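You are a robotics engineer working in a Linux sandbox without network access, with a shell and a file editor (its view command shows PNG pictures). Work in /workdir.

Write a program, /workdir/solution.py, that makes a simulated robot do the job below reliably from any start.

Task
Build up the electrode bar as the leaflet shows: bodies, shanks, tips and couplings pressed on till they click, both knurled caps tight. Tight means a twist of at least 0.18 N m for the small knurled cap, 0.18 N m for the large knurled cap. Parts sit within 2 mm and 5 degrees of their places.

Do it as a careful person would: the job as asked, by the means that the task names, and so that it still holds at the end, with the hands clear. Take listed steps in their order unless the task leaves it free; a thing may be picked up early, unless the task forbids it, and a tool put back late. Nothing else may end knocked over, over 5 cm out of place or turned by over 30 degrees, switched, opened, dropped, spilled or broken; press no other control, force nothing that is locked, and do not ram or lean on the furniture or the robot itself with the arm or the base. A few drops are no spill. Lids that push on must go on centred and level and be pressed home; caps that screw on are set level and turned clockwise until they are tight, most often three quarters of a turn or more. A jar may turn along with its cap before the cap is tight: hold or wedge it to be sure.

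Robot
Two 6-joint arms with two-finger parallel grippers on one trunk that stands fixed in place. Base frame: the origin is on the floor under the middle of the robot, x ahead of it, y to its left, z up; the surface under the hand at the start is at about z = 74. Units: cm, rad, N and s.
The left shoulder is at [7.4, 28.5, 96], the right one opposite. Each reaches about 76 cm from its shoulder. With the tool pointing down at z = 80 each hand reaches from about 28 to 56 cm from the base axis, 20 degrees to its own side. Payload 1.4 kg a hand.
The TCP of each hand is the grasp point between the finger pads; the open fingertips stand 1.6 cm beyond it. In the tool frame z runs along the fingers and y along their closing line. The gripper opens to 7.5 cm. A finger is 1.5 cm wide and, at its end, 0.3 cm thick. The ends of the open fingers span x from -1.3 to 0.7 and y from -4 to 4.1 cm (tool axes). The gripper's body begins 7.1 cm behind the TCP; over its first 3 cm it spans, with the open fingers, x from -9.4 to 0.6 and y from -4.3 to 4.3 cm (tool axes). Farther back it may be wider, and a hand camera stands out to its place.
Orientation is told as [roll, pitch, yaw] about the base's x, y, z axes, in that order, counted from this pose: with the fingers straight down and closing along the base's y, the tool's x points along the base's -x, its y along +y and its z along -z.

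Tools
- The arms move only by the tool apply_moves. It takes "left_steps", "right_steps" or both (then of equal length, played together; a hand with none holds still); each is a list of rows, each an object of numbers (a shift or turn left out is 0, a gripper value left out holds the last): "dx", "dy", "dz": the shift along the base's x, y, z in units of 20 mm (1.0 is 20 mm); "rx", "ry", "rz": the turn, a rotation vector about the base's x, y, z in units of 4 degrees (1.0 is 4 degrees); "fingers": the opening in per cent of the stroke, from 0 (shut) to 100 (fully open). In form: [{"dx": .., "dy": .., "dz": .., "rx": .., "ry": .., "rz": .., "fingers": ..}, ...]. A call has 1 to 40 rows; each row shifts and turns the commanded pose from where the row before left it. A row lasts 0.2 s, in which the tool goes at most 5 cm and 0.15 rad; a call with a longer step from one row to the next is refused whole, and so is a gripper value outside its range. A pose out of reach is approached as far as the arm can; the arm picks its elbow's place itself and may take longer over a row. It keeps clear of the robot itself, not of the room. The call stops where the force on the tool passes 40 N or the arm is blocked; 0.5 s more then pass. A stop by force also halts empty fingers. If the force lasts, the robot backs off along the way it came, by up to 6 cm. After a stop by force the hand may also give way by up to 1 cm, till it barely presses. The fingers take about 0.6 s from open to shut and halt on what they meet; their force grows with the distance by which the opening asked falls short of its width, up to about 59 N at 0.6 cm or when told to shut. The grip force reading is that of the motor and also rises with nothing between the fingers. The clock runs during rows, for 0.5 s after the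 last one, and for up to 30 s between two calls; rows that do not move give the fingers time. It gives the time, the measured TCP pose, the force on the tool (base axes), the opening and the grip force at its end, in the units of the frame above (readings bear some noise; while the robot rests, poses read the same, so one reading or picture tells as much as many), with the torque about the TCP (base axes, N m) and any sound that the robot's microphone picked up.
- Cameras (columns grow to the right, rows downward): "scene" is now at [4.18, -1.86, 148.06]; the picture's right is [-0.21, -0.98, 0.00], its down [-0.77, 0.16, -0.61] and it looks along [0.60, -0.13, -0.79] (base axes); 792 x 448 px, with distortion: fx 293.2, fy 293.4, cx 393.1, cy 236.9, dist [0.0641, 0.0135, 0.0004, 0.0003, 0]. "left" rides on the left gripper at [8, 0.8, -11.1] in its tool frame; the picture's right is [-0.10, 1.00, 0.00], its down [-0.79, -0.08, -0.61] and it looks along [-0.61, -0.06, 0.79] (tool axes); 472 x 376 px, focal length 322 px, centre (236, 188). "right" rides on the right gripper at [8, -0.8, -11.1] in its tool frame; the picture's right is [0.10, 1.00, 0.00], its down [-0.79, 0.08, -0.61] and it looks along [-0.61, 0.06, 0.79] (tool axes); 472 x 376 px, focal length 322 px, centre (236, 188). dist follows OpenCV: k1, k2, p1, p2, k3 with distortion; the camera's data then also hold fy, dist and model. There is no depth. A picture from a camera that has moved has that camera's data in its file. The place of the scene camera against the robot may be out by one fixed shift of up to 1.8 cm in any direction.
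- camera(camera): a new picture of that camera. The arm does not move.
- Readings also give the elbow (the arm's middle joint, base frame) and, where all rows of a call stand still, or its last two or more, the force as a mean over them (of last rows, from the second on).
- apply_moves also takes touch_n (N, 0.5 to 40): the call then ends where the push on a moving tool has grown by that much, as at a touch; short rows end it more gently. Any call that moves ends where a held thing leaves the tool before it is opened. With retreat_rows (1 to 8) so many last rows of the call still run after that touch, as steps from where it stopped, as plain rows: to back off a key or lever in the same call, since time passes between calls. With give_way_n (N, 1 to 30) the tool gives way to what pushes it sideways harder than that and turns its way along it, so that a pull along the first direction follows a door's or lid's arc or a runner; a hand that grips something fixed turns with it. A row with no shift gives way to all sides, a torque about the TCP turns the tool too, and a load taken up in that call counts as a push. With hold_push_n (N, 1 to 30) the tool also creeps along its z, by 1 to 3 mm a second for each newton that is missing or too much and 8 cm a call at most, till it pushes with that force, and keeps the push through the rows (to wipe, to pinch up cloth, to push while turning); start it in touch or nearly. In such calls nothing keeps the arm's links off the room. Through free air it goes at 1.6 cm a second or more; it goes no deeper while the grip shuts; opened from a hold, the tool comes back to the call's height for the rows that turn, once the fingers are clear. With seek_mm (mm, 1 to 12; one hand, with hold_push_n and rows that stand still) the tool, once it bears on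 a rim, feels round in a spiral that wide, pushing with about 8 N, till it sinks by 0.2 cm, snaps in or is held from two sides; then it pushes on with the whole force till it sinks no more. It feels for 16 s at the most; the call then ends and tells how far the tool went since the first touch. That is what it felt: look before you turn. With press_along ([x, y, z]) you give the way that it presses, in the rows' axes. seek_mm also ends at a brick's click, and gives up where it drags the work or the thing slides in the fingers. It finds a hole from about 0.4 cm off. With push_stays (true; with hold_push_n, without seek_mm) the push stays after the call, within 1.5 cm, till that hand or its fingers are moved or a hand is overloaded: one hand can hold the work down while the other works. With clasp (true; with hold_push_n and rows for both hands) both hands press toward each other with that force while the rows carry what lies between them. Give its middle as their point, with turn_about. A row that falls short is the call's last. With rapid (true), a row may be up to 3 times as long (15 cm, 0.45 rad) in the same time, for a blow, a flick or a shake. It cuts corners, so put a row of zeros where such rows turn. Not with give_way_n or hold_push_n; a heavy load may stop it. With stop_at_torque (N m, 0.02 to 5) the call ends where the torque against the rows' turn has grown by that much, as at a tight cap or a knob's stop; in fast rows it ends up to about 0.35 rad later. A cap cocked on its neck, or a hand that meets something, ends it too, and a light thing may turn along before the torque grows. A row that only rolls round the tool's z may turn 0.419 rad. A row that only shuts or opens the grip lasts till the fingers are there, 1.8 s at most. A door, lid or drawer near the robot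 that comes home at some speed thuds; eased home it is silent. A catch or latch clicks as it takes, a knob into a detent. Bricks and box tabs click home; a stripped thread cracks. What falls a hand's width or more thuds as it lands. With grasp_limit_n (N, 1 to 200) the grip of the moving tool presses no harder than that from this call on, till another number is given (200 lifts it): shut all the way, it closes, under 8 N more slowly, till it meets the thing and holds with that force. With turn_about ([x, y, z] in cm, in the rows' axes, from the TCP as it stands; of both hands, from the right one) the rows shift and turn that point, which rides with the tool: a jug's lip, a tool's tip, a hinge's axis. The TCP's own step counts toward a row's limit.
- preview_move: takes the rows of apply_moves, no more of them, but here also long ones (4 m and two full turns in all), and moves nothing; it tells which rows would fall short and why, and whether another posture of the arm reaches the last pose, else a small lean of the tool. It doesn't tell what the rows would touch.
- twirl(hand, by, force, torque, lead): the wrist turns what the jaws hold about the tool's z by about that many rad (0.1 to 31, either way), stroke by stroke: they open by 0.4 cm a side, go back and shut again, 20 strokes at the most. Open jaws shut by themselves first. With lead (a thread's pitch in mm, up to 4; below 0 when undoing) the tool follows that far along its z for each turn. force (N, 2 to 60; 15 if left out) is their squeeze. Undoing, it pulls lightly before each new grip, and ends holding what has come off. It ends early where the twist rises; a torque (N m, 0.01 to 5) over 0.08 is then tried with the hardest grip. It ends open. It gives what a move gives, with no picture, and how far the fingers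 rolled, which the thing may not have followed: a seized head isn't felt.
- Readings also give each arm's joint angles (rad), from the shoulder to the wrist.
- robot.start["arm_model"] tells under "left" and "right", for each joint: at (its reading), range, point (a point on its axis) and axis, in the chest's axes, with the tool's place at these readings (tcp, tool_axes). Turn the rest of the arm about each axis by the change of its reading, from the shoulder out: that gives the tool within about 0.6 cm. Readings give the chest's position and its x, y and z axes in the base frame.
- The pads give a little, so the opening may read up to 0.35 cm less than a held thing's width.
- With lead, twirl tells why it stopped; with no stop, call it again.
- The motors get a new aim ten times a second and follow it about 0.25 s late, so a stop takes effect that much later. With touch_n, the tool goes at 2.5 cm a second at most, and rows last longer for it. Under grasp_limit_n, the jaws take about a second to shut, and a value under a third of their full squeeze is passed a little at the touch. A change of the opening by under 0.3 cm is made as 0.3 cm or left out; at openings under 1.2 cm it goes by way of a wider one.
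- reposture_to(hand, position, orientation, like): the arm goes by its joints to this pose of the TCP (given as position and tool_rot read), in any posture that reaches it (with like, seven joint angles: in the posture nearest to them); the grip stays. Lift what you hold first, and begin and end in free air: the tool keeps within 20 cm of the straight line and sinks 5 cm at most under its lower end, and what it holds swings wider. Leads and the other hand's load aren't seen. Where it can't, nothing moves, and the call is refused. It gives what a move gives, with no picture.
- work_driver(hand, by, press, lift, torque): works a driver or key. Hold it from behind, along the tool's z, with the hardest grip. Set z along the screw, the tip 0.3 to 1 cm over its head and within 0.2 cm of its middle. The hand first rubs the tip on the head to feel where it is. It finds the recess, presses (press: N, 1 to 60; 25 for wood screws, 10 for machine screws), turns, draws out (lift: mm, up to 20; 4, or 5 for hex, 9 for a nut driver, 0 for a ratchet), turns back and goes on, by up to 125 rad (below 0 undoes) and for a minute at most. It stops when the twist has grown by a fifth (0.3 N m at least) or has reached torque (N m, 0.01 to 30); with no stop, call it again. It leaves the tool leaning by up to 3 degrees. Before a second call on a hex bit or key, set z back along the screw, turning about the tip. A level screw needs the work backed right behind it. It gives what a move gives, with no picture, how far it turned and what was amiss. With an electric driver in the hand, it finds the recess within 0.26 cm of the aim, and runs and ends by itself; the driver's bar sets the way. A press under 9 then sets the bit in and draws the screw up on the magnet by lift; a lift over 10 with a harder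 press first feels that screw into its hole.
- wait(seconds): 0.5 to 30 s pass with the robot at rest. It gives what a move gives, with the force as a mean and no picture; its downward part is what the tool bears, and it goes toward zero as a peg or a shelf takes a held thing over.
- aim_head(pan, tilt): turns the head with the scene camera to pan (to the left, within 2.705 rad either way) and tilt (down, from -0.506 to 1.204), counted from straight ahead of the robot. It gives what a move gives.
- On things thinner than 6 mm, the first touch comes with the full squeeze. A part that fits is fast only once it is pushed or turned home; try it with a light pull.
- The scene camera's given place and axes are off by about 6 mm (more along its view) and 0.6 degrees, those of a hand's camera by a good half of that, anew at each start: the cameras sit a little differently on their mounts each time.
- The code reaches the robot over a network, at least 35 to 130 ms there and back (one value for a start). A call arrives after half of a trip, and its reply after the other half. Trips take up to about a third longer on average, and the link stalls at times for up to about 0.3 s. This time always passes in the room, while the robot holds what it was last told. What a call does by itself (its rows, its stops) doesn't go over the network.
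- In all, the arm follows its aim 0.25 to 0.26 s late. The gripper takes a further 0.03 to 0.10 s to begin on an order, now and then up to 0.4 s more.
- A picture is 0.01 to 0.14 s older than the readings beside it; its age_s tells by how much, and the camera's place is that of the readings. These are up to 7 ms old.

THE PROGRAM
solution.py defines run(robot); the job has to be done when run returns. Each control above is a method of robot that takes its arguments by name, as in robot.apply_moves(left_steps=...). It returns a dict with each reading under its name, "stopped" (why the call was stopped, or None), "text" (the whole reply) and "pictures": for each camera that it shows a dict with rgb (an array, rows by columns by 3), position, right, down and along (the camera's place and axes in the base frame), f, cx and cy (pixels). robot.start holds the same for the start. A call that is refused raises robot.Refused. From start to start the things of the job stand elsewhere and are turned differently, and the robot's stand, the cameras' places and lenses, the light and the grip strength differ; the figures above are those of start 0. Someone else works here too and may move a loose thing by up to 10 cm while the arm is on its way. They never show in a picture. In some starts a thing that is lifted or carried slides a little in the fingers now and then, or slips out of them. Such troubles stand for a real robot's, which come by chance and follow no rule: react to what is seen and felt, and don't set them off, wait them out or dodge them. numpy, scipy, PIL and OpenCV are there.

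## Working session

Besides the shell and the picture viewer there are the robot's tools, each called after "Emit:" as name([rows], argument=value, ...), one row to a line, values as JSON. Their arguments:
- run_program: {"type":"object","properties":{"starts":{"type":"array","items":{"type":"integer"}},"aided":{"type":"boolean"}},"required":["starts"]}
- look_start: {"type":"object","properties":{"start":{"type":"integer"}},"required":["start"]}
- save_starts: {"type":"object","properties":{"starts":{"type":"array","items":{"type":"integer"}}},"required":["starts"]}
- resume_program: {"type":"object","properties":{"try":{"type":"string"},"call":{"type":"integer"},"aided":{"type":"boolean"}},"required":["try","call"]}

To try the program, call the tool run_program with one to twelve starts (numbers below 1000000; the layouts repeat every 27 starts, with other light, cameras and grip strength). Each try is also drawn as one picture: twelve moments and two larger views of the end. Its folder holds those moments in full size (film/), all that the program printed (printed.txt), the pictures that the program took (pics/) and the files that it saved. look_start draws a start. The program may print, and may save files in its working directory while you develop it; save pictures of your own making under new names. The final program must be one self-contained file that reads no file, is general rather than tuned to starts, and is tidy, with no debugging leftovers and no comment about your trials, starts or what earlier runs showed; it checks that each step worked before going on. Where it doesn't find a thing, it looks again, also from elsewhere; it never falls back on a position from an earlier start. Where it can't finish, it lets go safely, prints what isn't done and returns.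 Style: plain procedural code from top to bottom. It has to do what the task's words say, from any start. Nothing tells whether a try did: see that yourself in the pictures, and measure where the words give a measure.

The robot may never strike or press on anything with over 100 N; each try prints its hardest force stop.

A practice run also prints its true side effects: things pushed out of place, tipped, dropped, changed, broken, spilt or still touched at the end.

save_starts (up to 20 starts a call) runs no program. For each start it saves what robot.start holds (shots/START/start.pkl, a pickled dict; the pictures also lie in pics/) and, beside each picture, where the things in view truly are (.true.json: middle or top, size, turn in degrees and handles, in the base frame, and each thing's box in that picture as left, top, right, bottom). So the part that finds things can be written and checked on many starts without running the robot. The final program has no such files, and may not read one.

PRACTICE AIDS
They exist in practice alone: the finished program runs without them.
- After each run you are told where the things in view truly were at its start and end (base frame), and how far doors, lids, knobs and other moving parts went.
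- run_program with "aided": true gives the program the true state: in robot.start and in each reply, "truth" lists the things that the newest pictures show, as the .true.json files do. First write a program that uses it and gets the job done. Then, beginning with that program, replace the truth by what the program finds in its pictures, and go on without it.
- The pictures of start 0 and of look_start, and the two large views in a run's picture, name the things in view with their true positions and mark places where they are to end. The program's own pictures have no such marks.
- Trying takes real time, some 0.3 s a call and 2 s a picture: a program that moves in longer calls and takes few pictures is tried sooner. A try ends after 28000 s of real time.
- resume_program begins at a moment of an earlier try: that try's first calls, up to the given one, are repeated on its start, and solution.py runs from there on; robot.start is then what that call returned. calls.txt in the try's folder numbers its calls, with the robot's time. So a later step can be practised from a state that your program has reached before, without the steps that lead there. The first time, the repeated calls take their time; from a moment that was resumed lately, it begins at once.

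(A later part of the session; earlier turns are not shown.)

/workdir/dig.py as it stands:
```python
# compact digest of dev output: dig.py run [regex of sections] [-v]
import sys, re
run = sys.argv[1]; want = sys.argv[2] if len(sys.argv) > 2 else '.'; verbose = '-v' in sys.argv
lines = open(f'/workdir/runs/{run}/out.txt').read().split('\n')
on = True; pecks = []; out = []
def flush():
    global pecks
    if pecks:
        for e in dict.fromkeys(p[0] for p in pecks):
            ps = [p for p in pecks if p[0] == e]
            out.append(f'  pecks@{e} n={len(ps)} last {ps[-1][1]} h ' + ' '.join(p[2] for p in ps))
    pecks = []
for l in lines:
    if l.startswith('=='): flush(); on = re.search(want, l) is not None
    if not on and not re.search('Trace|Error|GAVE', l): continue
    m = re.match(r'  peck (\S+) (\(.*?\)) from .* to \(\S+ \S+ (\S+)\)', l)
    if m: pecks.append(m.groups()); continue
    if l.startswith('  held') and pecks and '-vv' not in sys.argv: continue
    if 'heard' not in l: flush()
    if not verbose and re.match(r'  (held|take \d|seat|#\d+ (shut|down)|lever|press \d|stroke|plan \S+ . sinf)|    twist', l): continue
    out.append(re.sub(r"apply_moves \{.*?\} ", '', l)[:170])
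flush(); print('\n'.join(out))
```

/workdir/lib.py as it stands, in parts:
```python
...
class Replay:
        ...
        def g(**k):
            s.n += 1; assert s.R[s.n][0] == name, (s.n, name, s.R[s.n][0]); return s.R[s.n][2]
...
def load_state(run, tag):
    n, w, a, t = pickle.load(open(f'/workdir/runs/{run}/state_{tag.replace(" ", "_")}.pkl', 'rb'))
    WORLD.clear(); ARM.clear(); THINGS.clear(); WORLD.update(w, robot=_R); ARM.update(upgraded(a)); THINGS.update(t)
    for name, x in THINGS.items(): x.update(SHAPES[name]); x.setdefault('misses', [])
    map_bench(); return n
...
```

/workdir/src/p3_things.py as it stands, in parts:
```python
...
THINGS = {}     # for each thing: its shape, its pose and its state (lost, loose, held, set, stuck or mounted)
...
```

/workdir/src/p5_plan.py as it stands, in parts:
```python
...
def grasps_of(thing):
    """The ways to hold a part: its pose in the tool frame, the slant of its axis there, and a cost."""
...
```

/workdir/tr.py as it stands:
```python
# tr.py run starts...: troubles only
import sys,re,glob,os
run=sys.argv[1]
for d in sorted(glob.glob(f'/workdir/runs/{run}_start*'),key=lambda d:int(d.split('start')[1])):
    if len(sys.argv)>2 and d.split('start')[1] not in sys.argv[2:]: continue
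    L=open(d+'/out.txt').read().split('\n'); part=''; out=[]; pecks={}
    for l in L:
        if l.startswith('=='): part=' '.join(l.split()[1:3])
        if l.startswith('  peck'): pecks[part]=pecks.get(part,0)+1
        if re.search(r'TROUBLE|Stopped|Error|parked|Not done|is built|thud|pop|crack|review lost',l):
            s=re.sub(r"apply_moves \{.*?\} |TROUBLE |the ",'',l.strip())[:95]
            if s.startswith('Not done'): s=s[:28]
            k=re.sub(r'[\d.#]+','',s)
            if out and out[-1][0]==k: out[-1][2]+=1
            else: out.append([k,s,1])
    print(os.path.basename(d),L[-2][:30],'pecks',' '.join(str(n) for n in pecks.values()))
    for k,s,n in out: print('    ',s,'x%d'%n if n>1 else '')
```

Emit:
run_program(starts=[28,30,32,35,37,38,18,19,34,29,42,44], aided=true)

```text
start 28: the program ran to its end; ended at 2153 s after 1413 calls; force stops 0; side effects: none; picture: runs/037_start28/film.png
truly, at the start (base frame, cm): long water tube middle [44.2, 20.0, 78.5], turned -82.0 degrees; short water tube middle [50.1, 20.9, 77.5], turned -82.0 degrees; small insulating bush middle [33.6, 13.2, 75.4], turned 108.0 degrees; small ceramic pin middle [40.8, -41.1, 76.1], turned -112.0 degrees; large insulating bush middle [57.5, -0.9, 75.4], turned -105.0 degrees; large ceramic pin middle [42.3, -48.1, 76.1], turned -52.0 degrees; long copper shank middle [42.5, 10.1, 75.1], turned -36.0 degrees; domed welding tip middle [70.0, 11.4, 75.1], turned 151.0 degrees; short copper shank middle [52.4, 28.4, 75.1], turned -18.0 degrees; domed welding tip middle [32.8, 6.7, 75.1], turned -144.0 degrees; small knurled cap middle [35.3, -28.3, 75.4], turned 118.0 degrees; large electrode body middle [58.9, -25.3, 75.7], turned -128.0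 degrees; large knurled cap middle [42.3, -30.9, 75.4], turned -171.0 degrees; blue water coupling middle [32.7, -1.3, 75.0], turned -33.0 degrees; red water coupling middle [39.8, 4.5, 75.0], turned -177.0 degrees; white stem holder middle [54.0, -39.0, 75.3], turned -90.0 degrees
truly, at the end (base frame, cm): large ceramic pin middle [48.0, -14.2, 82.5], turned 38.0 degrees; long copper shank middle [48.0, -1.8, 80.4], turned 119.0 degrees; domed welding tip middle [48.0, -1.8, 84.3], turned 152.0 degrees; short copper shank middle [48.0, -20.2, 79.4], turned -74.0 degrees; domed welding tip middle [48.0, -20.2, 82.4], turned -122.0 degrees; small electrode body middle [48.0, -7.8, 78.8], turned -179.0 degrees; small knurled cap middle [48.0, -7.8, 81.7], turned 109.0 degrees; large electrode body middle [48.0, -14.2, 78.8], turned 170.0 degrees; large knurled cap middle [48.0, -14.2, 81.7], turned -65.0 degrees; blue water coupling middle [48.0, 2.8, 79.2], turned 151.0 degrees; red water coupling middle [48.0, -24.8, 79.2], turned -77.0 degrees; white stem holder middle [54.0, -39.0, 75.3], turned -90.0 degrees

start 30: the program ran to its end; ended at 2604 s after 1696 calls; force stops 1, the hardest at 40 N; side effects: none; picture: runs/037_start30/film.png
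truly, at the start (base frame, cm): long water tube middle [36.1, 18.9, 78.5], turned -103.0 degrees; short water tube middle [42.0, 17.5, 77.5], turned -103.0 degrees; small insulating bush middle [57.0, -28.3, 75.4], turned -35.0 degrees; small ceramic pin middle [59.9, -22.5, 76.1], turned 0.0 degrees; large insulating bush middle [62.9, -16.1, 75.4], turned 136.0 degrees; large ceramic pin middle [68.6, -32.0, 76.1], turned -53.0 degrees; long copper shank middle [53.3, 29.2, 75.1], turned -56.0 degrees; domed welding tip middle [64.4, -9.9, 75.1], turned 137.0 degrees; short copper shank middle [32.4, -14.5, 75.1], turned -117.0 degrees; domed welding tip middle [38.0, -18.8, 75.1], turned 40.0 degrees; small electrode body middle [55.6, -6.1, 75.3], turned -60.0 degrees; small knurled cap middle [33.5, 0.1, 75.4], turned -55.0 degrees; large electrode body middle [32.7, -19.6, 75.7], turned 101.0 degrees; large knurled cap middle [38.3, -51.7, 75.4], turned 98.0 degrees; blue water coupling middle [39.7, -9.1, 75.0], turned 99.0 degrees; red water coupling middle [56.0, -16.5, 75.0], turned -149.0 degrees
truly, at the end (base frame, cm): small ceramic pin middle [48.0, -7.8, 82.5], turned -123.0 degrees; long copper shank middle [48.0, -1.8, 80.4], turned 68.0 degrees; domed welding tip middle [48.0, -1.8, 84.4], turned 167.0 degrees; short copper shank middle [48.0, -20.2, 79.4], turned -125.0 degrees; domed welding tip middle [48.0, -20.2, 82.4], turned 59.0 degrees; small electrode body middle [48.0, -7.8, 78.8], turned -160.0 degrees; small knurled cap middle [48.0, -7.8, 81.7], turned 74.0 degrees; large electrode body middle [48.0, -14.2, 78.8], turned 180.0 degrees; large knurled cap middle [48.0, -14.2, 81.7], turned -66.0 degrees; blue water coupling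 middle [47.9, 2.8, 79.2], turned 9.0 degrees; red water coupling middle [48.0, -24.8, 79.2], turned -124.0 degrees; white stem holder middle [54.0, -39.0, 75.3], turned -90.0 degrees

start 32: the program ran to its end; ended at 1094 s after 721 calls; force stops 0; side effects: none; picture: runs/037_start32/film.png
truly, at the start (base frame, cm): long water tube middle [42.6, 36.9, 78.5], turned -84.0 degrees; short water tube middle [48.6, 37.5, 77.5], turned -84.0 degrees; small insulating bush middle [36.2, 14.0, 75.4], turned 178.0 degrees; small ceramic pin middle [57.4, 4.3, 76.1], turned 131.0 degrees; large insulating bush middle [36.0, -3.9, 75.4], turned -167.0 degrees; large ceramic pin middle [46.8, -17.2, 76.1], turned 67.0 degrees; long copper shank middle [60.9, 4.7, 75.1], turned -104.0 degrees; domed welding tip middle [35.3, 6.4, 75.1], turned -150.0 degrees; short copper shank middle [62.9, 37.9, 75.1], turned 166.0 degrees; domed welding tip middle [33.5, 28.4, 75.1], turned -76.0 degrees; small electrode body middle [44.2, -26.2, 75.3], turned 102.0 degrees; small knurled cap middle [62.4, -6.9, 75.4], turned -81.0 degrees; large electrode body middle [48.0, -11.9, 75.7], turned -83.0 degrees; large knurled cap middle [64.2, -19.3, 75.4], turned -32.0 degrees; blue water coupling middle [55.5, 9.0, 75.0], turned 106.0 degrees; red water coupling middle [55.2, 28.3, 75.0], turned -30.0 degrees
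truly, at the end (base frame, cm): long water tube middle [42.6, 36.9, 78.5], turned -84.0 degrees; short water tube middle [48.6, 37.5, 77.5], turned -84.0 degrees; small insulating bush middle [35.0, 21.0, 74.7], turned -177.0 degrees; small ceramic pin middle [57.4, 4.3, 76.1], turned 131.0 degrees; large insulating bush middle [36.0, -3.9, 75.4], turned -167.0 degrees; large ceramic pin middle [46.8, -17.2, 76.1], turned 67.0 degrees; long copper shank middle [60.9, 4.7, 75.1], turned -104.0 degrees; domed welding tip middle [35.3, 6.4, 75.1], turned -150.0 degrees; short copper shank middle [62.9, 37.9, 75.1], turned 166.0 degrees; domed welding tip middle [33.5, 28.4, 75.1], turned -76.0 degrees; small electrode body middle [48.0, 12.2, 78.8], turned 179.0 degrees; small knurled cap middle [62.4, -6.9, 75.4], turned -81.0 degrees; large knurled cap middle [64.2, -19.3, 75.4], turned -32.0 degrees; blue water coupling middle [55.5, 9.0, 75.0], turned 106.0 degrees; red water coupling middle [55.2, 28.3, 75.0], turned -30.0 degrees; black shank holder middle [48.9, 34.8, 75.4], turned -84.0 degrees

start 35: the program ran to its end; ended at 1864 s after 1155 calls; force stops 0; side effects: none; picture: runs/037_start35/film.png
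truly, at the start (base frame, cm): long water tube middle [52.0, 28.9, 78.5], turned -104.0 degrees; small insulating bush middle [41.5, -32.4, 75.4], turned 26.0 degrees; small ceramic pin middle [49.0, -9.8, 76.9], turned -66.0 degrees; large insulating bush middle [55.8, -25.2, 75.4], turned 24.0 degrees; large ceramic pin middle [66.0, -17.5, 76.1], turned -155.0 degrees; long copper shank middle [46.4, 9.4, 75.1], turned -79.0 degrees; domed welding tip middle [74.8, 24.0, 75.1], turned -99.0 degrees; short copper shank middle [34.6, 1.6, 75.1], turned -103.0 degrees; domed welding tip middle [41.6, -16.1, 75.1], turned 174.0 degrees; small electrode body middle [49.5, -31.5, 75.3], turned -78.0 degrees; small knurled cap middle [36.5, -15.5, 75.4], turned -171.0 degrees; large electrode body middle [35.3, -29.6, 75.7], turned -83.0 degrees; large knurled cap middle [56.9, -44.0, 75.4], turned 8.0 degrees; blue water coupling middle [42.1, 28.3, 75.0], turned 134.0 degrees; red water coupling middle [65.5, -8.6, 75.0], turned -130.0 degrees; white stem holder middle [59.0, -34.0, 75.3], turned -90.0 degrees
truly, at the end (base frame, cm): long water tube middle [53.0, 3.2, 79.2], turned -76.0 degrees; short water tube middle [39.2, -6.2, 74.4], turned 120.0 degrees; large ceramic pin middle [53.0, -9.2, 82.5], turned 163.0 degrees; long copper shank middle [46.4, 9.4, 75.1], turned -79.0 degrees; domed welding tip middle [74.8, 24.0, 75.1], turned -99.0 degrees; short copper shank middle [34.6, 1.6, 75.1], turned -103.0 degrees; domed welding tip middle [41.6, -16.1, 75.1], turned 174.0 degrees; small electrode body middle [53.0, -2.8, 78.8], turned 141.0 degrees; small knurled cap middle [53.0, -2.8, 81.7], turned 143.0 degrees; large electrode body middle [53.0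, -9.2, 78.8], turned -101.0 degrees; large knurled cap middle [53.0, -9.2, 81.7], turned 19.0 degrees; blue water coupling middle [42.1, 28.3, 75.0], turned 134.0 degrees; red water coupling middle [65.5, -8.6, 75.0], turned -130.0 degrees

start 37: the program ran to its end; ended at 1780 s after 1102 calls; force stops 0; side effects: none; picture: runs/037_start37/film.png
truly, at the start (base frame, cm): long water tube middle [53.2, 31.3, 78.5], turned -92.0 degrees; short water tube middle [59.2, 31.1, 77.5], turned -92.0 degrees; small insulating bush middle [44.3, -34.2, 75.4], turned 7.0 degrees; small ceramic pin middle [64.4, -15.7, 76.1], turned 10.0 degrees; large insulating bush middle [37.0, 20.3, 75.4], turned -167.0 degrees; large ceramic pin middle [54.7, -40.4, 76.1], turned -40.0 degrees; long copper shank middle [37.4, 1.4, 75.1], turned -122.0 degrees; domed welding tip middle [46.4, 28.0, 75.1], turned 49.0 degrees; short copper shank middle [54.3, 3.5, 75.4], turned 51.0 degrees; domed welding tip middle [39.4, 39.1, 75.1], turned 67.0 degrees; small electrode body middle [37.5, -26.0, 75.3], turned -141.0 degrees; small knurled cap middle [65.8, -34.0, 75.4], turned 132.0 degrees; large electrode body middle [34.1, -31.6, 75.7], turned 162.0 degrees; large knurled cap middle [61.3, -11.2, 75.4], turned -171.0 degrees; blue water coupling middle [38.2, 26.9, 75.0], turned 120.0 degrees; red water coupling middle [61.9, 7.6, 75.0], turned 79.0 degrees
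truly, at the end (base frame, cm): large ceramic pin middle [48.0, -4.2, 82.5], turned -151.0 degrees; long copper shank middle [48.0, 8.2, 80.4], turned 160.0 degrees; domed welding tip middle [48.0, -10.2, 82.3], turned -99.0 degrees; short copper shank middle [48.0, -10.2, 79.4], turned -105.0 degrees; domed welding tip middle [48.0, 8.2, 84.4], turned -142.0 degrees; small electrode body middle [48.0, 2.2, 78.8], turned -170.0 degrees; small knurled cap middle [48.0, 2.2, 81.7], turned 107.0 degrees; large electrode body middle [48.0, -4.2, 78.8], turned 171.0 degrees; large knurled cap middle [48.0, -4.2, 81.7], turned 116.0 degrees; blue water coupling middle [48.0, 12.8, 79.2], turned 178.0 degrees; red water coupling middle [48.0, -14.8, 79.2], turned -134.0 degrees

start 38: the program ran to its end; ended at 1706 s after 1071 calls; force stops 1, the hardest at 40 N; side effects: none; picture: runs/037_start38/film.png
truly, at the start (base frame, cm): long water tube middle [44.5, 17.8, 78.5], turned -87.0 degrees; short water tube middle [50.5, 18.1, 77.5], turned -87.0 degrees; small insulating bush middle [35.3, 17.4, 75.4], turned -140.0 degrees; small ceramic pin middle [61.2, -13.3, 76.1], turned 168.0 degrees; large insulating bush middle [39.2, 4.6, 75.4], turned 94.0 degrees; large ceramic pin middle [32.9, -40.0, 76.1], turned 89.0 degrees; long copper shank middle [35.0, -2.1, 75.1], turned 104.0 degrees; domed welding tip middle [55.9, -3.6, 75.1], turned 167.0 degrees; short copper shank middle [58.1, 3.2, 75.1], turned -127.0 degrees; domed welding tip middle [33.9, 13.0, 75.1], turned -68.0 degrees; small electrode body middle [36.3, -26.1, 75.3], turned -101.0 degrees; small knurled cap middle [52.7, -52.5, 75.4], turned 65.0 degrees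; large electrode body middle [55.8, -11.3, 75.7], turned 100.0 degrees; large knurled cap middle [40.0, -39.0, 75.4], turned -162.0 degrees; blue water coupling middle [45.6, 26.1, 75.0], turned -101.0 degrees; red water coupling middle [40.1, -11.3, 75.0], turned -33.0 degrees
truly, at the end (base frame, cm): large ceramic pin middle [48.0, -14.2, 82.5], turned 107.0 degrees; long copper shank middle [48.0, -1.8, 80.4], turned 73.0 degrees; domed welding tip middle [48.0, -1.8, 84.3], turned 158.0 degrees; short copper shank middle [48.0, -20.2, 79.4], turned -115.0 degrees; domed welding tip middle [48.0, -20.2, 82.3], turned 132.0 degrees; small electrode body middle [48.0, -7.8, 78.8], turned 179.0 degrees; small knurled cap middle [48.0, -7.8, 81.7], turned 70.0 degrees; large electrode body middle [48.0, -14.2, 78.8], turned -90.0 degrees; large knurled cap middle [48.0, -14.2, 81.7], turned -154.0 degrees; blue water coupling middle [48.0, 2.8, 79.2], turned 72.0 degrees; red water coupling middle [48.0, -24.8, 79.2], turned -111.0 degrees; white stem holder middle [54.0, -39.0, 75.3], turned -90.0 degrees

start 18: the program ran to its end; ended at 1712 s after 1106 calls; force stops 0; side effects: none; picture: runs/037_start18/film.png
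truly, at the start (base frame, cm): long water tube middle [41.2, 33.9, 78.5], turned -69.0 degrees; short water tube middle [46.8, 36.0, 77.5], turned -69.0 degrees; small insulating bush middle [34.4, -7.8, 75.4], turned 37.0 degrees; small ceramic pin middle [54.2, -32.2, 76.1], turned -5.0 degrees; large insulating bush middle [39.2, -5.0, 75.4], turned -136.0 degrees; large ceramic pin middle [36.4, -21.5, 76.1], turned 140.0 degrees; long copper shank middle [56.3, 15.4, 75.1], turned -90.0 degrees; domed welding tip middle [38.5, 8.6, 75.1], turned 42.0 degrees; short copper shank middle [37.4, 30.6, 75.1], turned 88.0 degrees; domed welding tip middle [32.7, 20.4, 75.1], turned -68.0 degrees; small electrode body middle [42.3, 1.8, 75.5], turned 116.0 degrees; small knurled cap middle [60.1, -3.1, 75.4], turned 118.0 degrees; large electrode body middle [44.0, -25.2, 75.7], turned -168.0 degrees; large knurled cap middle [62.4, 4.3, 75.4], turned -180.0 degrees; blue water coupling middle [52.1, 22.3, 75.0], turned -23.0 degrees; red water coupling middle [57.8, 30.4, 75.0], turned -47.0 degrees
truly, at the end (base frame, cm): large ceramic pin middle [48.0, 0.8, 82.5], turned -61.0 degrees; long copper shank middle [48.0, 13.2, 80.4], turned 67.0 degrees; domed welding tip middle [48.0, 13.2, 84.4], turned 127.0 degrees; short copper shank middle [48.0, -5.2, 79.4], turned -162.0 degrees; domed welding tip middle [48.0, -5.2, 82.4], turned 153.0 degrees; small electrode body middle [48.0, 7.2, 78.8], turned -126.0 degrees; small knurled cap middle [48.0, 7.2, 81.7], turned 94.0 degrees; large electrode body middle [48.0, 0.8, 78.8], turned -151.0 degrees; large knurled cap middle [48.0, 0.8, 81.7], turned 153.0 degrees; blue water coupling middle [48.0, 17.7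, 79.2], turned 77.0 degrees; red water coupling middle [48.0, -9.8, 79.2], turned -172.0 degrees; black shank holder middle [47.8, 33.4, 75.4], turned -69.0 degrees

start 19: the program ran to its end; ended at 1796 s after 1180 calls; force stops 0; side effects: none; picture: runs/037_start19/film.png
truly, at the start (base frame, cm): long water tube middle [44.4, 34.9, 78.5], turned -99.0 degrees; short water tube middle [50.3, 34.0, 77.5], turned -99.0 degrees; small insulating bush middle [45.3, 18.7, 75.4], turned 132.0 degrees; small ceramic pin middle [41.0, -32.3, 76.1], turned 155.0 degrees; large insulating bush middle [62.6, -7.2, 75.4], turned -160.0 degrees; large ceramic pin middle [62.9, -13.8, 76.1], turned 25.0 degrees; long copper shank middle [56.8, 13.6, 75.1], turned 44.0 degrees; domed welding tip middle [61.0, 8.2, 75.1], turned 110.0 degrees; short copper shank middle [59.5, 36.4, 75.1], turned 123.0 degrees; domed welding tip middle [35.9, 6.0, 75.1], turned -107.0 degrees; small electrode body middle [60.9, 1.9, 75.3], turned 50.0 degrees; small knurled cap middle [33.4, 10.4, 75.4], turned -88.0 degrees; large electrode body middle [54.4, -20.2, 75.7], turned 78.0 degrees; large knurled cap middle [33.0, -16.2, 75.4], turned 126.0 degrees; blue water coupling middle [64.8, 20.1, 75.0], turned 70.0 degrees; red water coupling middle [40.3, 36.9, 75.0], turned -117.0 degrees
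truly, at the end (base frame, cm): large ceramic pin middle [48.0, -4.2, 82.5], turned 4.0 degrees; long copper shank middle [48.0, 8.2, 80.4], turned 128.0 degrees; domed welding tip middle [48.0, 8.2, 84.3], turned 129.0 degrees; short copper shank middle [48.0, -10.2, 79.4], turned -63.0 degrees; domed welding tip middle [48.0, -10.2, 82.3], turned -105.0 degrees; small electrode body middle [48.0, 2.2, 78.8], turned -128.0 degrees; small knurled cap middle [48.0, 2.2, 81.7], turned 124.0 degrees; large electrode body middle [48.0, -4.2, 78.8], turned -147.0 degrees; large knurled cap middle [48.0, -4.2, 81.7], turned -55.0 degrees; blue water coupling middle [48.0, 12.8, 79.2], turned 151.0 degrees; red water coupling middle [48.0, -14.8, 79.2], turned 144.0 degrees; black shank holder middle [49.8, 31.2, 75.4], turned -99.0 degrees

start 34: the program ran to its end; ended at 1508 s after 939 calls; force stops 0; side effects: none; picture: runs/037_start34/film.png
truly, at the start (base frame, cm): small insulating bush middle [58.4, -17.8, 75.4], turned 75.0 degrees; small ceramic pin middle [54.3, -30.4, 77.1], turned 95.0 degrees; large insulating bush middle [47.2, -26.6, 75.4], turned 92.0 degrees; large ceramic pin middle [64.8, 7.5, 76.1], turned -39.0 degrees; long copper shank middle [42.9, 41.1, 75.1], turned 103.0 degrees; domed welding tip middle [46.9, 30.4, 75.1], turned 24.0 degrees; short copper shank middle [74.2, 35.9, 75.1], turned -1.0 degrees; domed welding tip middle [37.7, 9.2, 75.1], turned -7.0 degrees; small electrode body middle [53.5, -22.4, 75.3], turned 1.0 degrees; small knurled cap middle [39.8, 14.3, 75.4], turned 36.0 degrees; large electrode body middle [59.0, 6.6, 75.7], turned -77.0 degrees; large knurled cap middle [39.6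, 1.4, 75.4], turned -134.0 degrees; blue water coupling middle [39.2, 25.6, 75.0], turned -140.0 degrees; red water coupling middle [45.8, 17.4, 75.0], turned -118.0 degrees; white stem holder middle [60.2, -28.1, 75.3], turned -72.0 degrees; black shank holder middle [61.2, 36.0, 75.4], turned -102.0 degrees
truly, at the end (base frame, cm): short water tube middle [53.0, -5.2, 78.2], turned -123.0 degrees; long copper shank middle [53.0, 13.2, 80.4], turned 89.0 degrees; domed welding tip middle [46.9, 30.4, 75.1], turned 24.0 degrees; short copper shank middle [76.8, 40.5, 75.1], turned 165.0 degrees; domed welding tip middle [37.7, 9.2, 75.1], turned -7.0 degrees; small electrode body middle [53.0, 7.2, 78.8], turned 140.0 degrees; small knurled cap middle [53.0, 7.2, 81.7], turned -12.0 degrees; large electrode body middle [53.0, 0.8, 78.8], turned -86.0 degrees; large knurled cap middle [53.0, 0.8, 81.7], turned -141.0 degrees; blue water coupling middle [39.2, 25.6, 75.0], turned -140.0 degrees; red water coupling middle [45.8, 17.4, 75.0], turned -118.0 degrees

start 29: the program ran to its end; ended at 1801 s after 1202 calls; force stops 0; side effects: none; picture: runs/037_start29/film.png
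truly, at the start (base frame, cm): long water tube middle [48.1, 16.2, 78.5], turned -92.0 degrees; short water tube middle [54.1, 16.0, 77.5], turned -92.0 degrees; small insulating bush middle [56.8, 3.5, 75.4], turned -40.0 degrees; small ceramic pin middle [39.1, -18.4, 76.1], turned -145.0 degrees; large insulating bush middle [37.7, -4.8, 75.4], turned 48.0 degrees; long copper shank middle [56.7, -4.0, 75.1], turned 29.0 degrees; short copper shank middle [61.7, -17.3, 75.1], turned 27.0 degrees; domed welding tip middle [39.3, 7.6, 75.1], turned -15.0 degrees; small electrode body middle [55.3, -26.6, 75.3], turned 131.0 degrees; small knurled cap middle [49.6, -53.6, 75.4], turned -73.0 degrees; large electrode body middle [31.0, -25.2, 75.7], turned 18.0 degrees; large knurled cap middle [56.7, -19.5, 75.4], turned -57.0 degrees; blue water coupling middle [38.4, 19.5, 75.0], turned 23.0 degrees; red water coupling middle [50.7, 7.0, 75.0], turned 89.0 degrees; black shank holder middle [54.0, 13.2, 75.4], turned -92.0 degrees; white stem holder middle [54.0, -39.0, 75.3], turned -90.0 degrees
truly, at the end (base frame, cm): long water tube middle [48.0, -1.8, 79.2], turned 28.0 degrees; short water tube middle [35.9, -23.9, 74.3], turned 0.0 degrees; large ceramic pin middle [48.0, -14.2, 82.5], turned -67.0 degrees; long copper shank middle [56.7, -4.0, 75.1], turned 29.0 degrees; domed welding tip middle [53.8, 23.3, 75.1], turned -149.0 degrees; short copper shank middle [61.7, -17.3, 75.1], turned 27.0 degrees; domed welding tip middle [39.3, 7.6, 75.1], turned -15.0 degrees; small electrode body middle [48.0, -7.8, 78.8], turned -180.0 degrees; small knurled cap middle [48.0, -7.8, 81.7], turned 135.0 degrees; large electrode body middle [48.0, -14.2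, 78.8], turned -166.0 degrees; large knurled cap middle [48.0, -14.2, 81.7], turned -92.0 degrees; blue water coupling middle [38.4, 19.5, 75.0], turned 23.0 degrees; red water coupling middle [50.7, 7.0, 75.0], turned 89.0 degrees; white stem holder middle [54.0, -39.0, 75.3], turned -90.0 degrees

start 42: the program ran to its end; ended at 2139 s after 1371 calls; force stops 0; side effects: none; picture: runs/037_start42/film.png
truly, at the start (base frame, cm): small insulating bush middle [44.2, -2.2, 75.4], turned -28.0 degrees; small ceramic pin middle [60.4, -13.8, 76.1], turned -108.0 degrees; large insulating bush middle [43.0, -37.1, 75.4], turned -163.0 degrees; large ceramic pin middle [67.1, -5.0, 76.1], turned 26.0 degrees; long copper shank middle [61.8, 6.8, 75.1], turned -22.0 degrees; domed welding tip middle [48.7, 35.4, 75.1], turned -162.0 degrees; short copper shank middle [66.5, 15.8, 75.1], turned -29.0 degrees; domed welding tip middle [54.7, 35.5, 75.1], turned 42.0 degrees; small electrode body middle [42.3, -18.3, 75.3], turned -64.0 degrees; small knurled cap middle [40.6, -8.6, 75.4], turned -94.0 degrees; large electrode body middle [49.3, -25.8, 75.7], turned 142.0 degrees; large knurled cap middle [70.1, -28.5, 75.4], turned -3.0 degrees; blue water coupling middle [39.3, 24.6, 75.0], turned -134.0 degrees; red water coupling middle [35.6, 10.0, 75.0], turned 16.0 degrees; black shank holder middle [56.6, 25.1, 75.4], turned -90.0 degrees; white stem holder middle [59.0, -29.0, 75.3], turned -90.0 degrees
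truly, at the end (base frame, cm): long copper shank middle [53.0, 8.2, 80.4], turned 84.0 degrees; domed welding tip middle [53.0, 8.2, 84.4], turned -153.0 degrees; short copper shank middle [53.0, -10.2, 79.4], turned -84.0 degrees; domed welding tip middle [53.0, -10.2, 82.4], turned -97.0 degrees; small electrode body middle [53.0, 2.2, 78.8], turned 90.0 degrees; small knurled cap middle [53.0, 2.2, 81.7], turned 0.0 degrees; large electrode body middle [53.0, -4.2, 78.8], turned -78.0 degrees; large knurled cap middle [53.0, -4.2, 81.7], turned -62.0 degrees; blue water coupling middle [53.0, 12.8, 79.2], turned 122.0 degrees; red water coupling middle [53.0, -14.8, 79.2], turned -100.0 degrees

start 44: the program ran to its end; ended at 1844 s after 1143 calls; force stops 0; side effects: none; picture: runs/037_start44/film.png
truly, at the start (base frame, cm): long water tube middle [48.4, 27.9, 78.5], turned -91.0 degrees; short water tube middle [54.4, 27.8, 77.5], turned -91.0 degrees; small insulating bush middle [56.2, 3.7, 75.4], turned 105.0 degrees; small ceramic pin middle [36.7, -19.3, 76.1], turned 176.0 degrees; large insulating bush middle [31.9, -22.5, 75.4], turned 119.0 degrees; large ceramic pin middle [35.0, -32.8, 76.1], turned -125.0 degrees; long copper shank middle [55.9, -6.8, 75.1], turned -35.0 degrees; domed welding tip middle [60.9, -4.9, 75.1], turned -72.0 degrees; short copper shank middle [39.5, -5.2, 75.1], turned -160.0 degrees; domed welding tip middle [59.8, -15.5, 75.1], turned 163.0 degrees; small electrode body middle [36.1, -6.1, 75.3], turned -50.0 degrees; small knurled cap middle [34.4, -14.5, 75.4], turned -172.0 degrees; large electrode body middle [40.2, -34.6, 75.7], turned -91.0 degrees; large knurled cap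 middle [45.7, -19.3, 75.4], turned 117.0 degrees; blue water coupling middle [31.8, 18.2, 75.0], turned 90.0 degrees; red water coupling middle [61.3, 9.4, 75.0], turned -147.0 degrees
truly, at the end (base frame, cm): large ceramic pin middle [48.0, -4.3, 82.5], turned 66.0 degrees; long copper shank middle [48.0, 8.2, 80.4], turned 56.0 degrees; domed welding tip middle [48.0, 8.2, 84.4], turned -103.0 degrees; short copper shank middle [48.0, -10.2, 79.4], turned 45.0 degrees; domed welding tip middle [48.0, -10.2, 82.3], turned 146.0 degrees; small electrode body middle [48.0, 2.2, 78.8], turned 114.0 degrees; small knurled cap middle [48.0, 2.2, 81.7], turned 126.0 degrees; large electrode body middle [48.0, -4.2, 78.8], turned 141.0 degrees; large knurled cap middle [48.0, -4.2, 81.7], turned -55.0 degrees; blue water coupling middle [48.0, 12.7, 79.2], turned 78.0 degrees; red water coupling middle [48.0, -14.8, 79.2], turned -145.0 degrees
```

```bash
cd /workdir; python3 tr.py 037 | cut -c1-230
```

```text
037_start18 real 2233 cpu 69 pecks 1 2 7 2 1 2 2 2 2 2 2 4 3 2 2 2
     The electrode bar is built. 
037_start19 real 2556 cpu 77 pecks 2 2 1 11 1 1 2 2 2 2 4 7 2 3 2 2
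     The electrode bar is built. 
037_start28 real 2881 cpu 76 pecks 2 1 27 1 1 1 2 2 2 5 7 8 2 2 2 2
     fingers didn't close on blue coupling 1262 
     The electrode bar is built. 
037_start29 real 2420 cpu 167 pecks 1 4 1 1 2 1 2 2 2
     Stopped: short tube doesn't get to its place 
     Not done: short tube, long s 
037_start30 real 3932 cpu 88 pecks 2 4 2 1 1 1 2 2 2 2 4 3 2 2 30 33
     blue coupling isn't between fingers 1225 
     blue coupling isn't down in its place 1236 
     red coupling doesn't go in 1652 
     The electrode bar is built. 
037_start32 real 1186 cpu 55 pecks 3 18
     !! #274 t=408.5 ['heard: thud'] 
     large body isn't between fingers 278 
     large body isn't down in its place 291 
     review lost small bush T[1.08 -7.08 0.70 t0/90] #297 
     large body is nowhere to be seen 349 x7
     Stopped: large body is nowhere to be seen 
     Not done: large body, small  
037_start34 real 1934 cpu 99 pecks 4 5 3 2 2 1 2 3 4 2 4
     stopped in row 5 (left hand): held thing left tool; commanded pose is now measured one 929 
     there is no way to bring short shank to its place 935 x8
     Stopped: there is no way to bring short shank to its place 
     Not done: short shank, first 
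037_start35 real 2291 cpu 180 pecks 1 4 1 1 4 1 2 2 2
     Stopped: short tube doesn't get to its place 
     Not done: short tube, long s 
037_start37 real 2500 cpu 79 pecks 2 4 2 4 1 1 2 2 2 2 3 9 2 2 3 2
     stopped in row 10 (left hand): held thing left tool; commanded pose is now measured one 112 
     short shank isn't between fingers 750 
     The electrode bar is built. 
037_start38 real 2211 cpu 59 pecks 13 2 2 1 1 1 2 2 2 2 4 11 2 2 2 2
     The electrode bar is built. 
037_start42 real 2938 cpu 68 pecks 1 1 16 12 1 3 2 2 4 10 4 5 4 2 2 2
     stopped in row 5 (left hand): held thing left tool; commanded pose is now measured one 483 
     !! #1209 t=1877.8 ['heard: pop'] 
     The electrode bar is built. 
037_start44 real 2441 cpu 86 pecks 1 1 1 6 1 2 2 2 2 2 3 5 2 2 2 2
     stopped in row 11 (left hand): arm was blocked; commanded pose is now measured one 1009 x2
     fingers didn't close on red coupling 1063 
     The electrode bar is built. 
```

```bash
cd /workdir && python3 dig.py 037_start29 "short tube" | grep -v "resync\|^left\|^right" | cut -c1-170 | head -14;  python3 dig.py 037_start35 "short tube" | grep -v "resync\|^left\|^right" | cut -c1-170 | head -8; for s in 18 19 28 30 37 38 42 44; do python3 dig.py 037_start$s "short tube" | grep -m1 "plan"; done; python3 - <<'E'
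from lib import *
load_state('037_start29','long tube'); t=THINGS['short tube']
print([(round(np.degrees(g['slant'])),round(g['level'],2),round(g['cost'],1)) for g in grasps_of(t) if abs(g['slant'])<1.0])
E
```

```text
bar (48.0 -11.1 74.0) (0.00 0.00 0.06) lost []
== short tube t 1010.3
  examine (54.0 16.0 77.5) fit 0.82 seen 1.00 lead 1.00 T[-0.07 -0.01 -0.01 t0/0] #650
  plan 5.9 l s48 l4.1 c2.1 yaw-50 -> l s48 l4.1 c3.8 yaw-30 
  examine (36.0 -8.99 74.4) fit 1.00 seen 1.00 lead 1.00 T[-0.16 0.01 0.05 t90/90] #676
  bred rate_grips left cost 1.1 reach 1.13 room 0.70 depth 0.49 width 5.8 (-59.6 8.22 -0.13) (2.97 0.22 0.24)
  bred rate_grips right cost 0.9 reach 2.16 room 0.90 depth 0.54 width 5.8 (119.5 1.09 -0.04) (2.92 -0.11 0.29)
  plan 0.9 r snan l2.9 c0.9 yaw119 -> l s55 l5.0 c4.2 yaw-30 
  #683 over err (-0.05 0.07 0.37) 0.2deg gap 6.59
  examine (35.6 -24.1 74.3) fit 0.76 seen 1.00 lead 1.00 T[-0.11 -0.10 0.05 t90/90] #699
  bred rate_grips left cost 2.6 reach 1.42 room 1.30 depth 0.25 width 0.7 (-89.7 44.8 -1.69) (2.73 0.25 0.25)
  bred rate_grips right cost 1.2 reach 1.21 room 0.90 depth 0.49 width 5.8 (-0.08 11.7 0.32) (3.33 0.14 0.24)
  plan 1.2 r snan l3.3 c1.2 yaw-0 -> r s55 l5.0 c4.2 yaw50 
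  #707 over err (0.01 -0.00 0.42) 0.0deg gap 6.53
bar (53.0 -5.95 74.0) (0.00 0.00 -0.37) lost []
== short tube t 983.4
  examine (57.5 27.4 77.5) fit 0.85 seen 1.00 lead 1.00 T[-0.28 0.04 -0.01 t0/0] #611
  plan 5.9 l s48 l4.1 c2.1 yaw68 -> l s48 l4.1 c3.8 yaw-30 
  examine (39.0 -5.90 74.4) fit 0.99 seen 1.00 lead 1.00 T[-0.13 0.10 0.05 t90/90] #639
  bred rate_grips left cost 1.1 reach 0.94 room 0.90 depth 0.48 width 5.8 (-60.3 7.09 0.01) (3.12 0.15 0.23)
  bred rate_grips right cost 1.0 reach 1.97 room 0.90 depth 0.52 width 5.8 (-58.9 9.65 0.24) (3.10 0.18 0.27)
  plan 1.0 r snan l3.1 c1.0 yaw-59 -> l s55 l5.0 c4.2 yaw-30 
  plan 0.4 l s20 l5.0 c0.1 yaw-79 -> l s20 l5.0 c0.3 yaw-40 
  plan 0.7 l s30 l5.0 c0.3 yaw40 -> l s30 l5.0 c0.4 yaw-30 
  plan 5.9 l s48 l4.1 c2.1 yaw10 -> l s48 l4.1 c3.8 yaw-30 
  plan 1.1 r s40 l5.0 c0.5 yaw30 -> r s40 l5.0 c0.7 yaw0 
  plan 0.7 l s30 l5.0 c0.3 yaw-50 -> l s30 l5.0 c0.5 yaw-40 
  plan 1.8 r s40 l5.0 c1.1 yaw49 -> r s40 l5.0 c0.7 yaw0 
  plan 1.2 l s40 l5.0 c0.5 yaw40 -> l s40 l5.0 c0.7 yaw-30 
  plan 1.1 l s40 l5.0 c0.5 yaw-79 -> l s40 l5.0 c0.7 yaw-30 
[(0, np.float64(6.0), np.float64(2.4)), (0, np.float64(5.52), np.float64(1.1)), (0, np.float64(5.03), np.float64(0.0)), (0, np.float64(4.55), np.float64(0.0)), (0, np.float64(4.07), np.float64(0.0)), (10, np.float64(6.0), np.float64(2.3)), (10, np.float64(5.52), np.float64(1.1)), (10, np.float64(5.03), np.float64(0.0)), (10, np.float64(4.55), np.float64(0.0)), (10, np.float64(4.07), np.float64(0.0)), (20, np.float64(6.0), np.float64(2.3)), (20, np.float64(5.52), np.float64(1.0)), (20, np.float64(5.03), np.float64(0.0)), (20, np.float64(4.55), np.float64(0.0)), (20, np.float64(4.07), np.float64(0.0)), (30, np.float64(6.0), np.float64(2.1)), (30, np.float64(5.52), np.float64(0.9)),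 (30, np.float64(5.03), np.float64(0.0)), (30, np.float64(4.55), np.float64(0.0)), (30, np.float64(4.07), np.float64(0.0)), (40, np.float64(6.0), np.float64(1.9)), (40, np.float64(5.52), np.float64(0.6)), (40, np.float64(5.03), np.float64(0.0)), (40, np.float64(4.55), np.float64(0.0)), (40, np.float64(4.07), np.float64(0.0)), (48, np.float64(5.03), np.float64(3.7)), (48, np.float64(4.07), np.float64(1.4)), (48, np.float64(3.1), np.float64(1.2)), (48, np.float64(2.13), np.float64(1.0)), (48, np.float64(1.17), np.float64(1.1)), (55, np.float64(5.03), np.float64(3.4)), (55, np.float64(4.07), np.float64(2.6)), (55, np.float64(3.1), np.float64(2.5)), (55, np.float64(2.13), np.float64(2.3)), (55, np.float64(1.17), np.float64(2.5)), (-12, np.float64(6.0), np.float64(2.3)), (-12, np.float64(5.52), np.float64(1.1)), (-12, np.float64(5.03), np.float64(0.0)), (-12, np.float64(4.55), np.float64(0.0)), (-12, np.float64(4.07), np.float64(0.0)), (-25, np.float64(6.0), np.float64(2.1)), (-25, np.float64(5.52), np.float64(1.0)), (-25, np.float64(5.03), np.float64(0.0)), (-25, np.float64(4.55), np.float64(0.0)), (-25, np.float64(2.13), np.float64(0.0)), (-40, np.float64(6.0), np.float64(2.1)), (-40, np.float64(5.52), np.float64(0.9)), (-40, np.float64(5.03), np.float64(0.0)), (-40, np.float64(4.55), np.float64(0.0)), (-40, np.float64(2.13), np.float64(0.0)), (-48, np.float64(5.03), np.float64(4.2)), (-48, np.float64(4.07), np.float64(3.7)), (-48, np.float64(3.1), np.float64(3.5)), (-48, np.float64(2.13), np.float64(3.4)), (-48, np.float64(1.17), np.float64(3.6)), (-55, np.float64(5.03), np.float64(3.9)), (-55, np.float64(4.07), np.float64(3.7)), (-55, np.float64(3.1), np.float64(3.4)), (-55, np.float64(2.13), np.float64(3.3)), (-55, np.float64(1.17), np.float64(3.6))]
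```

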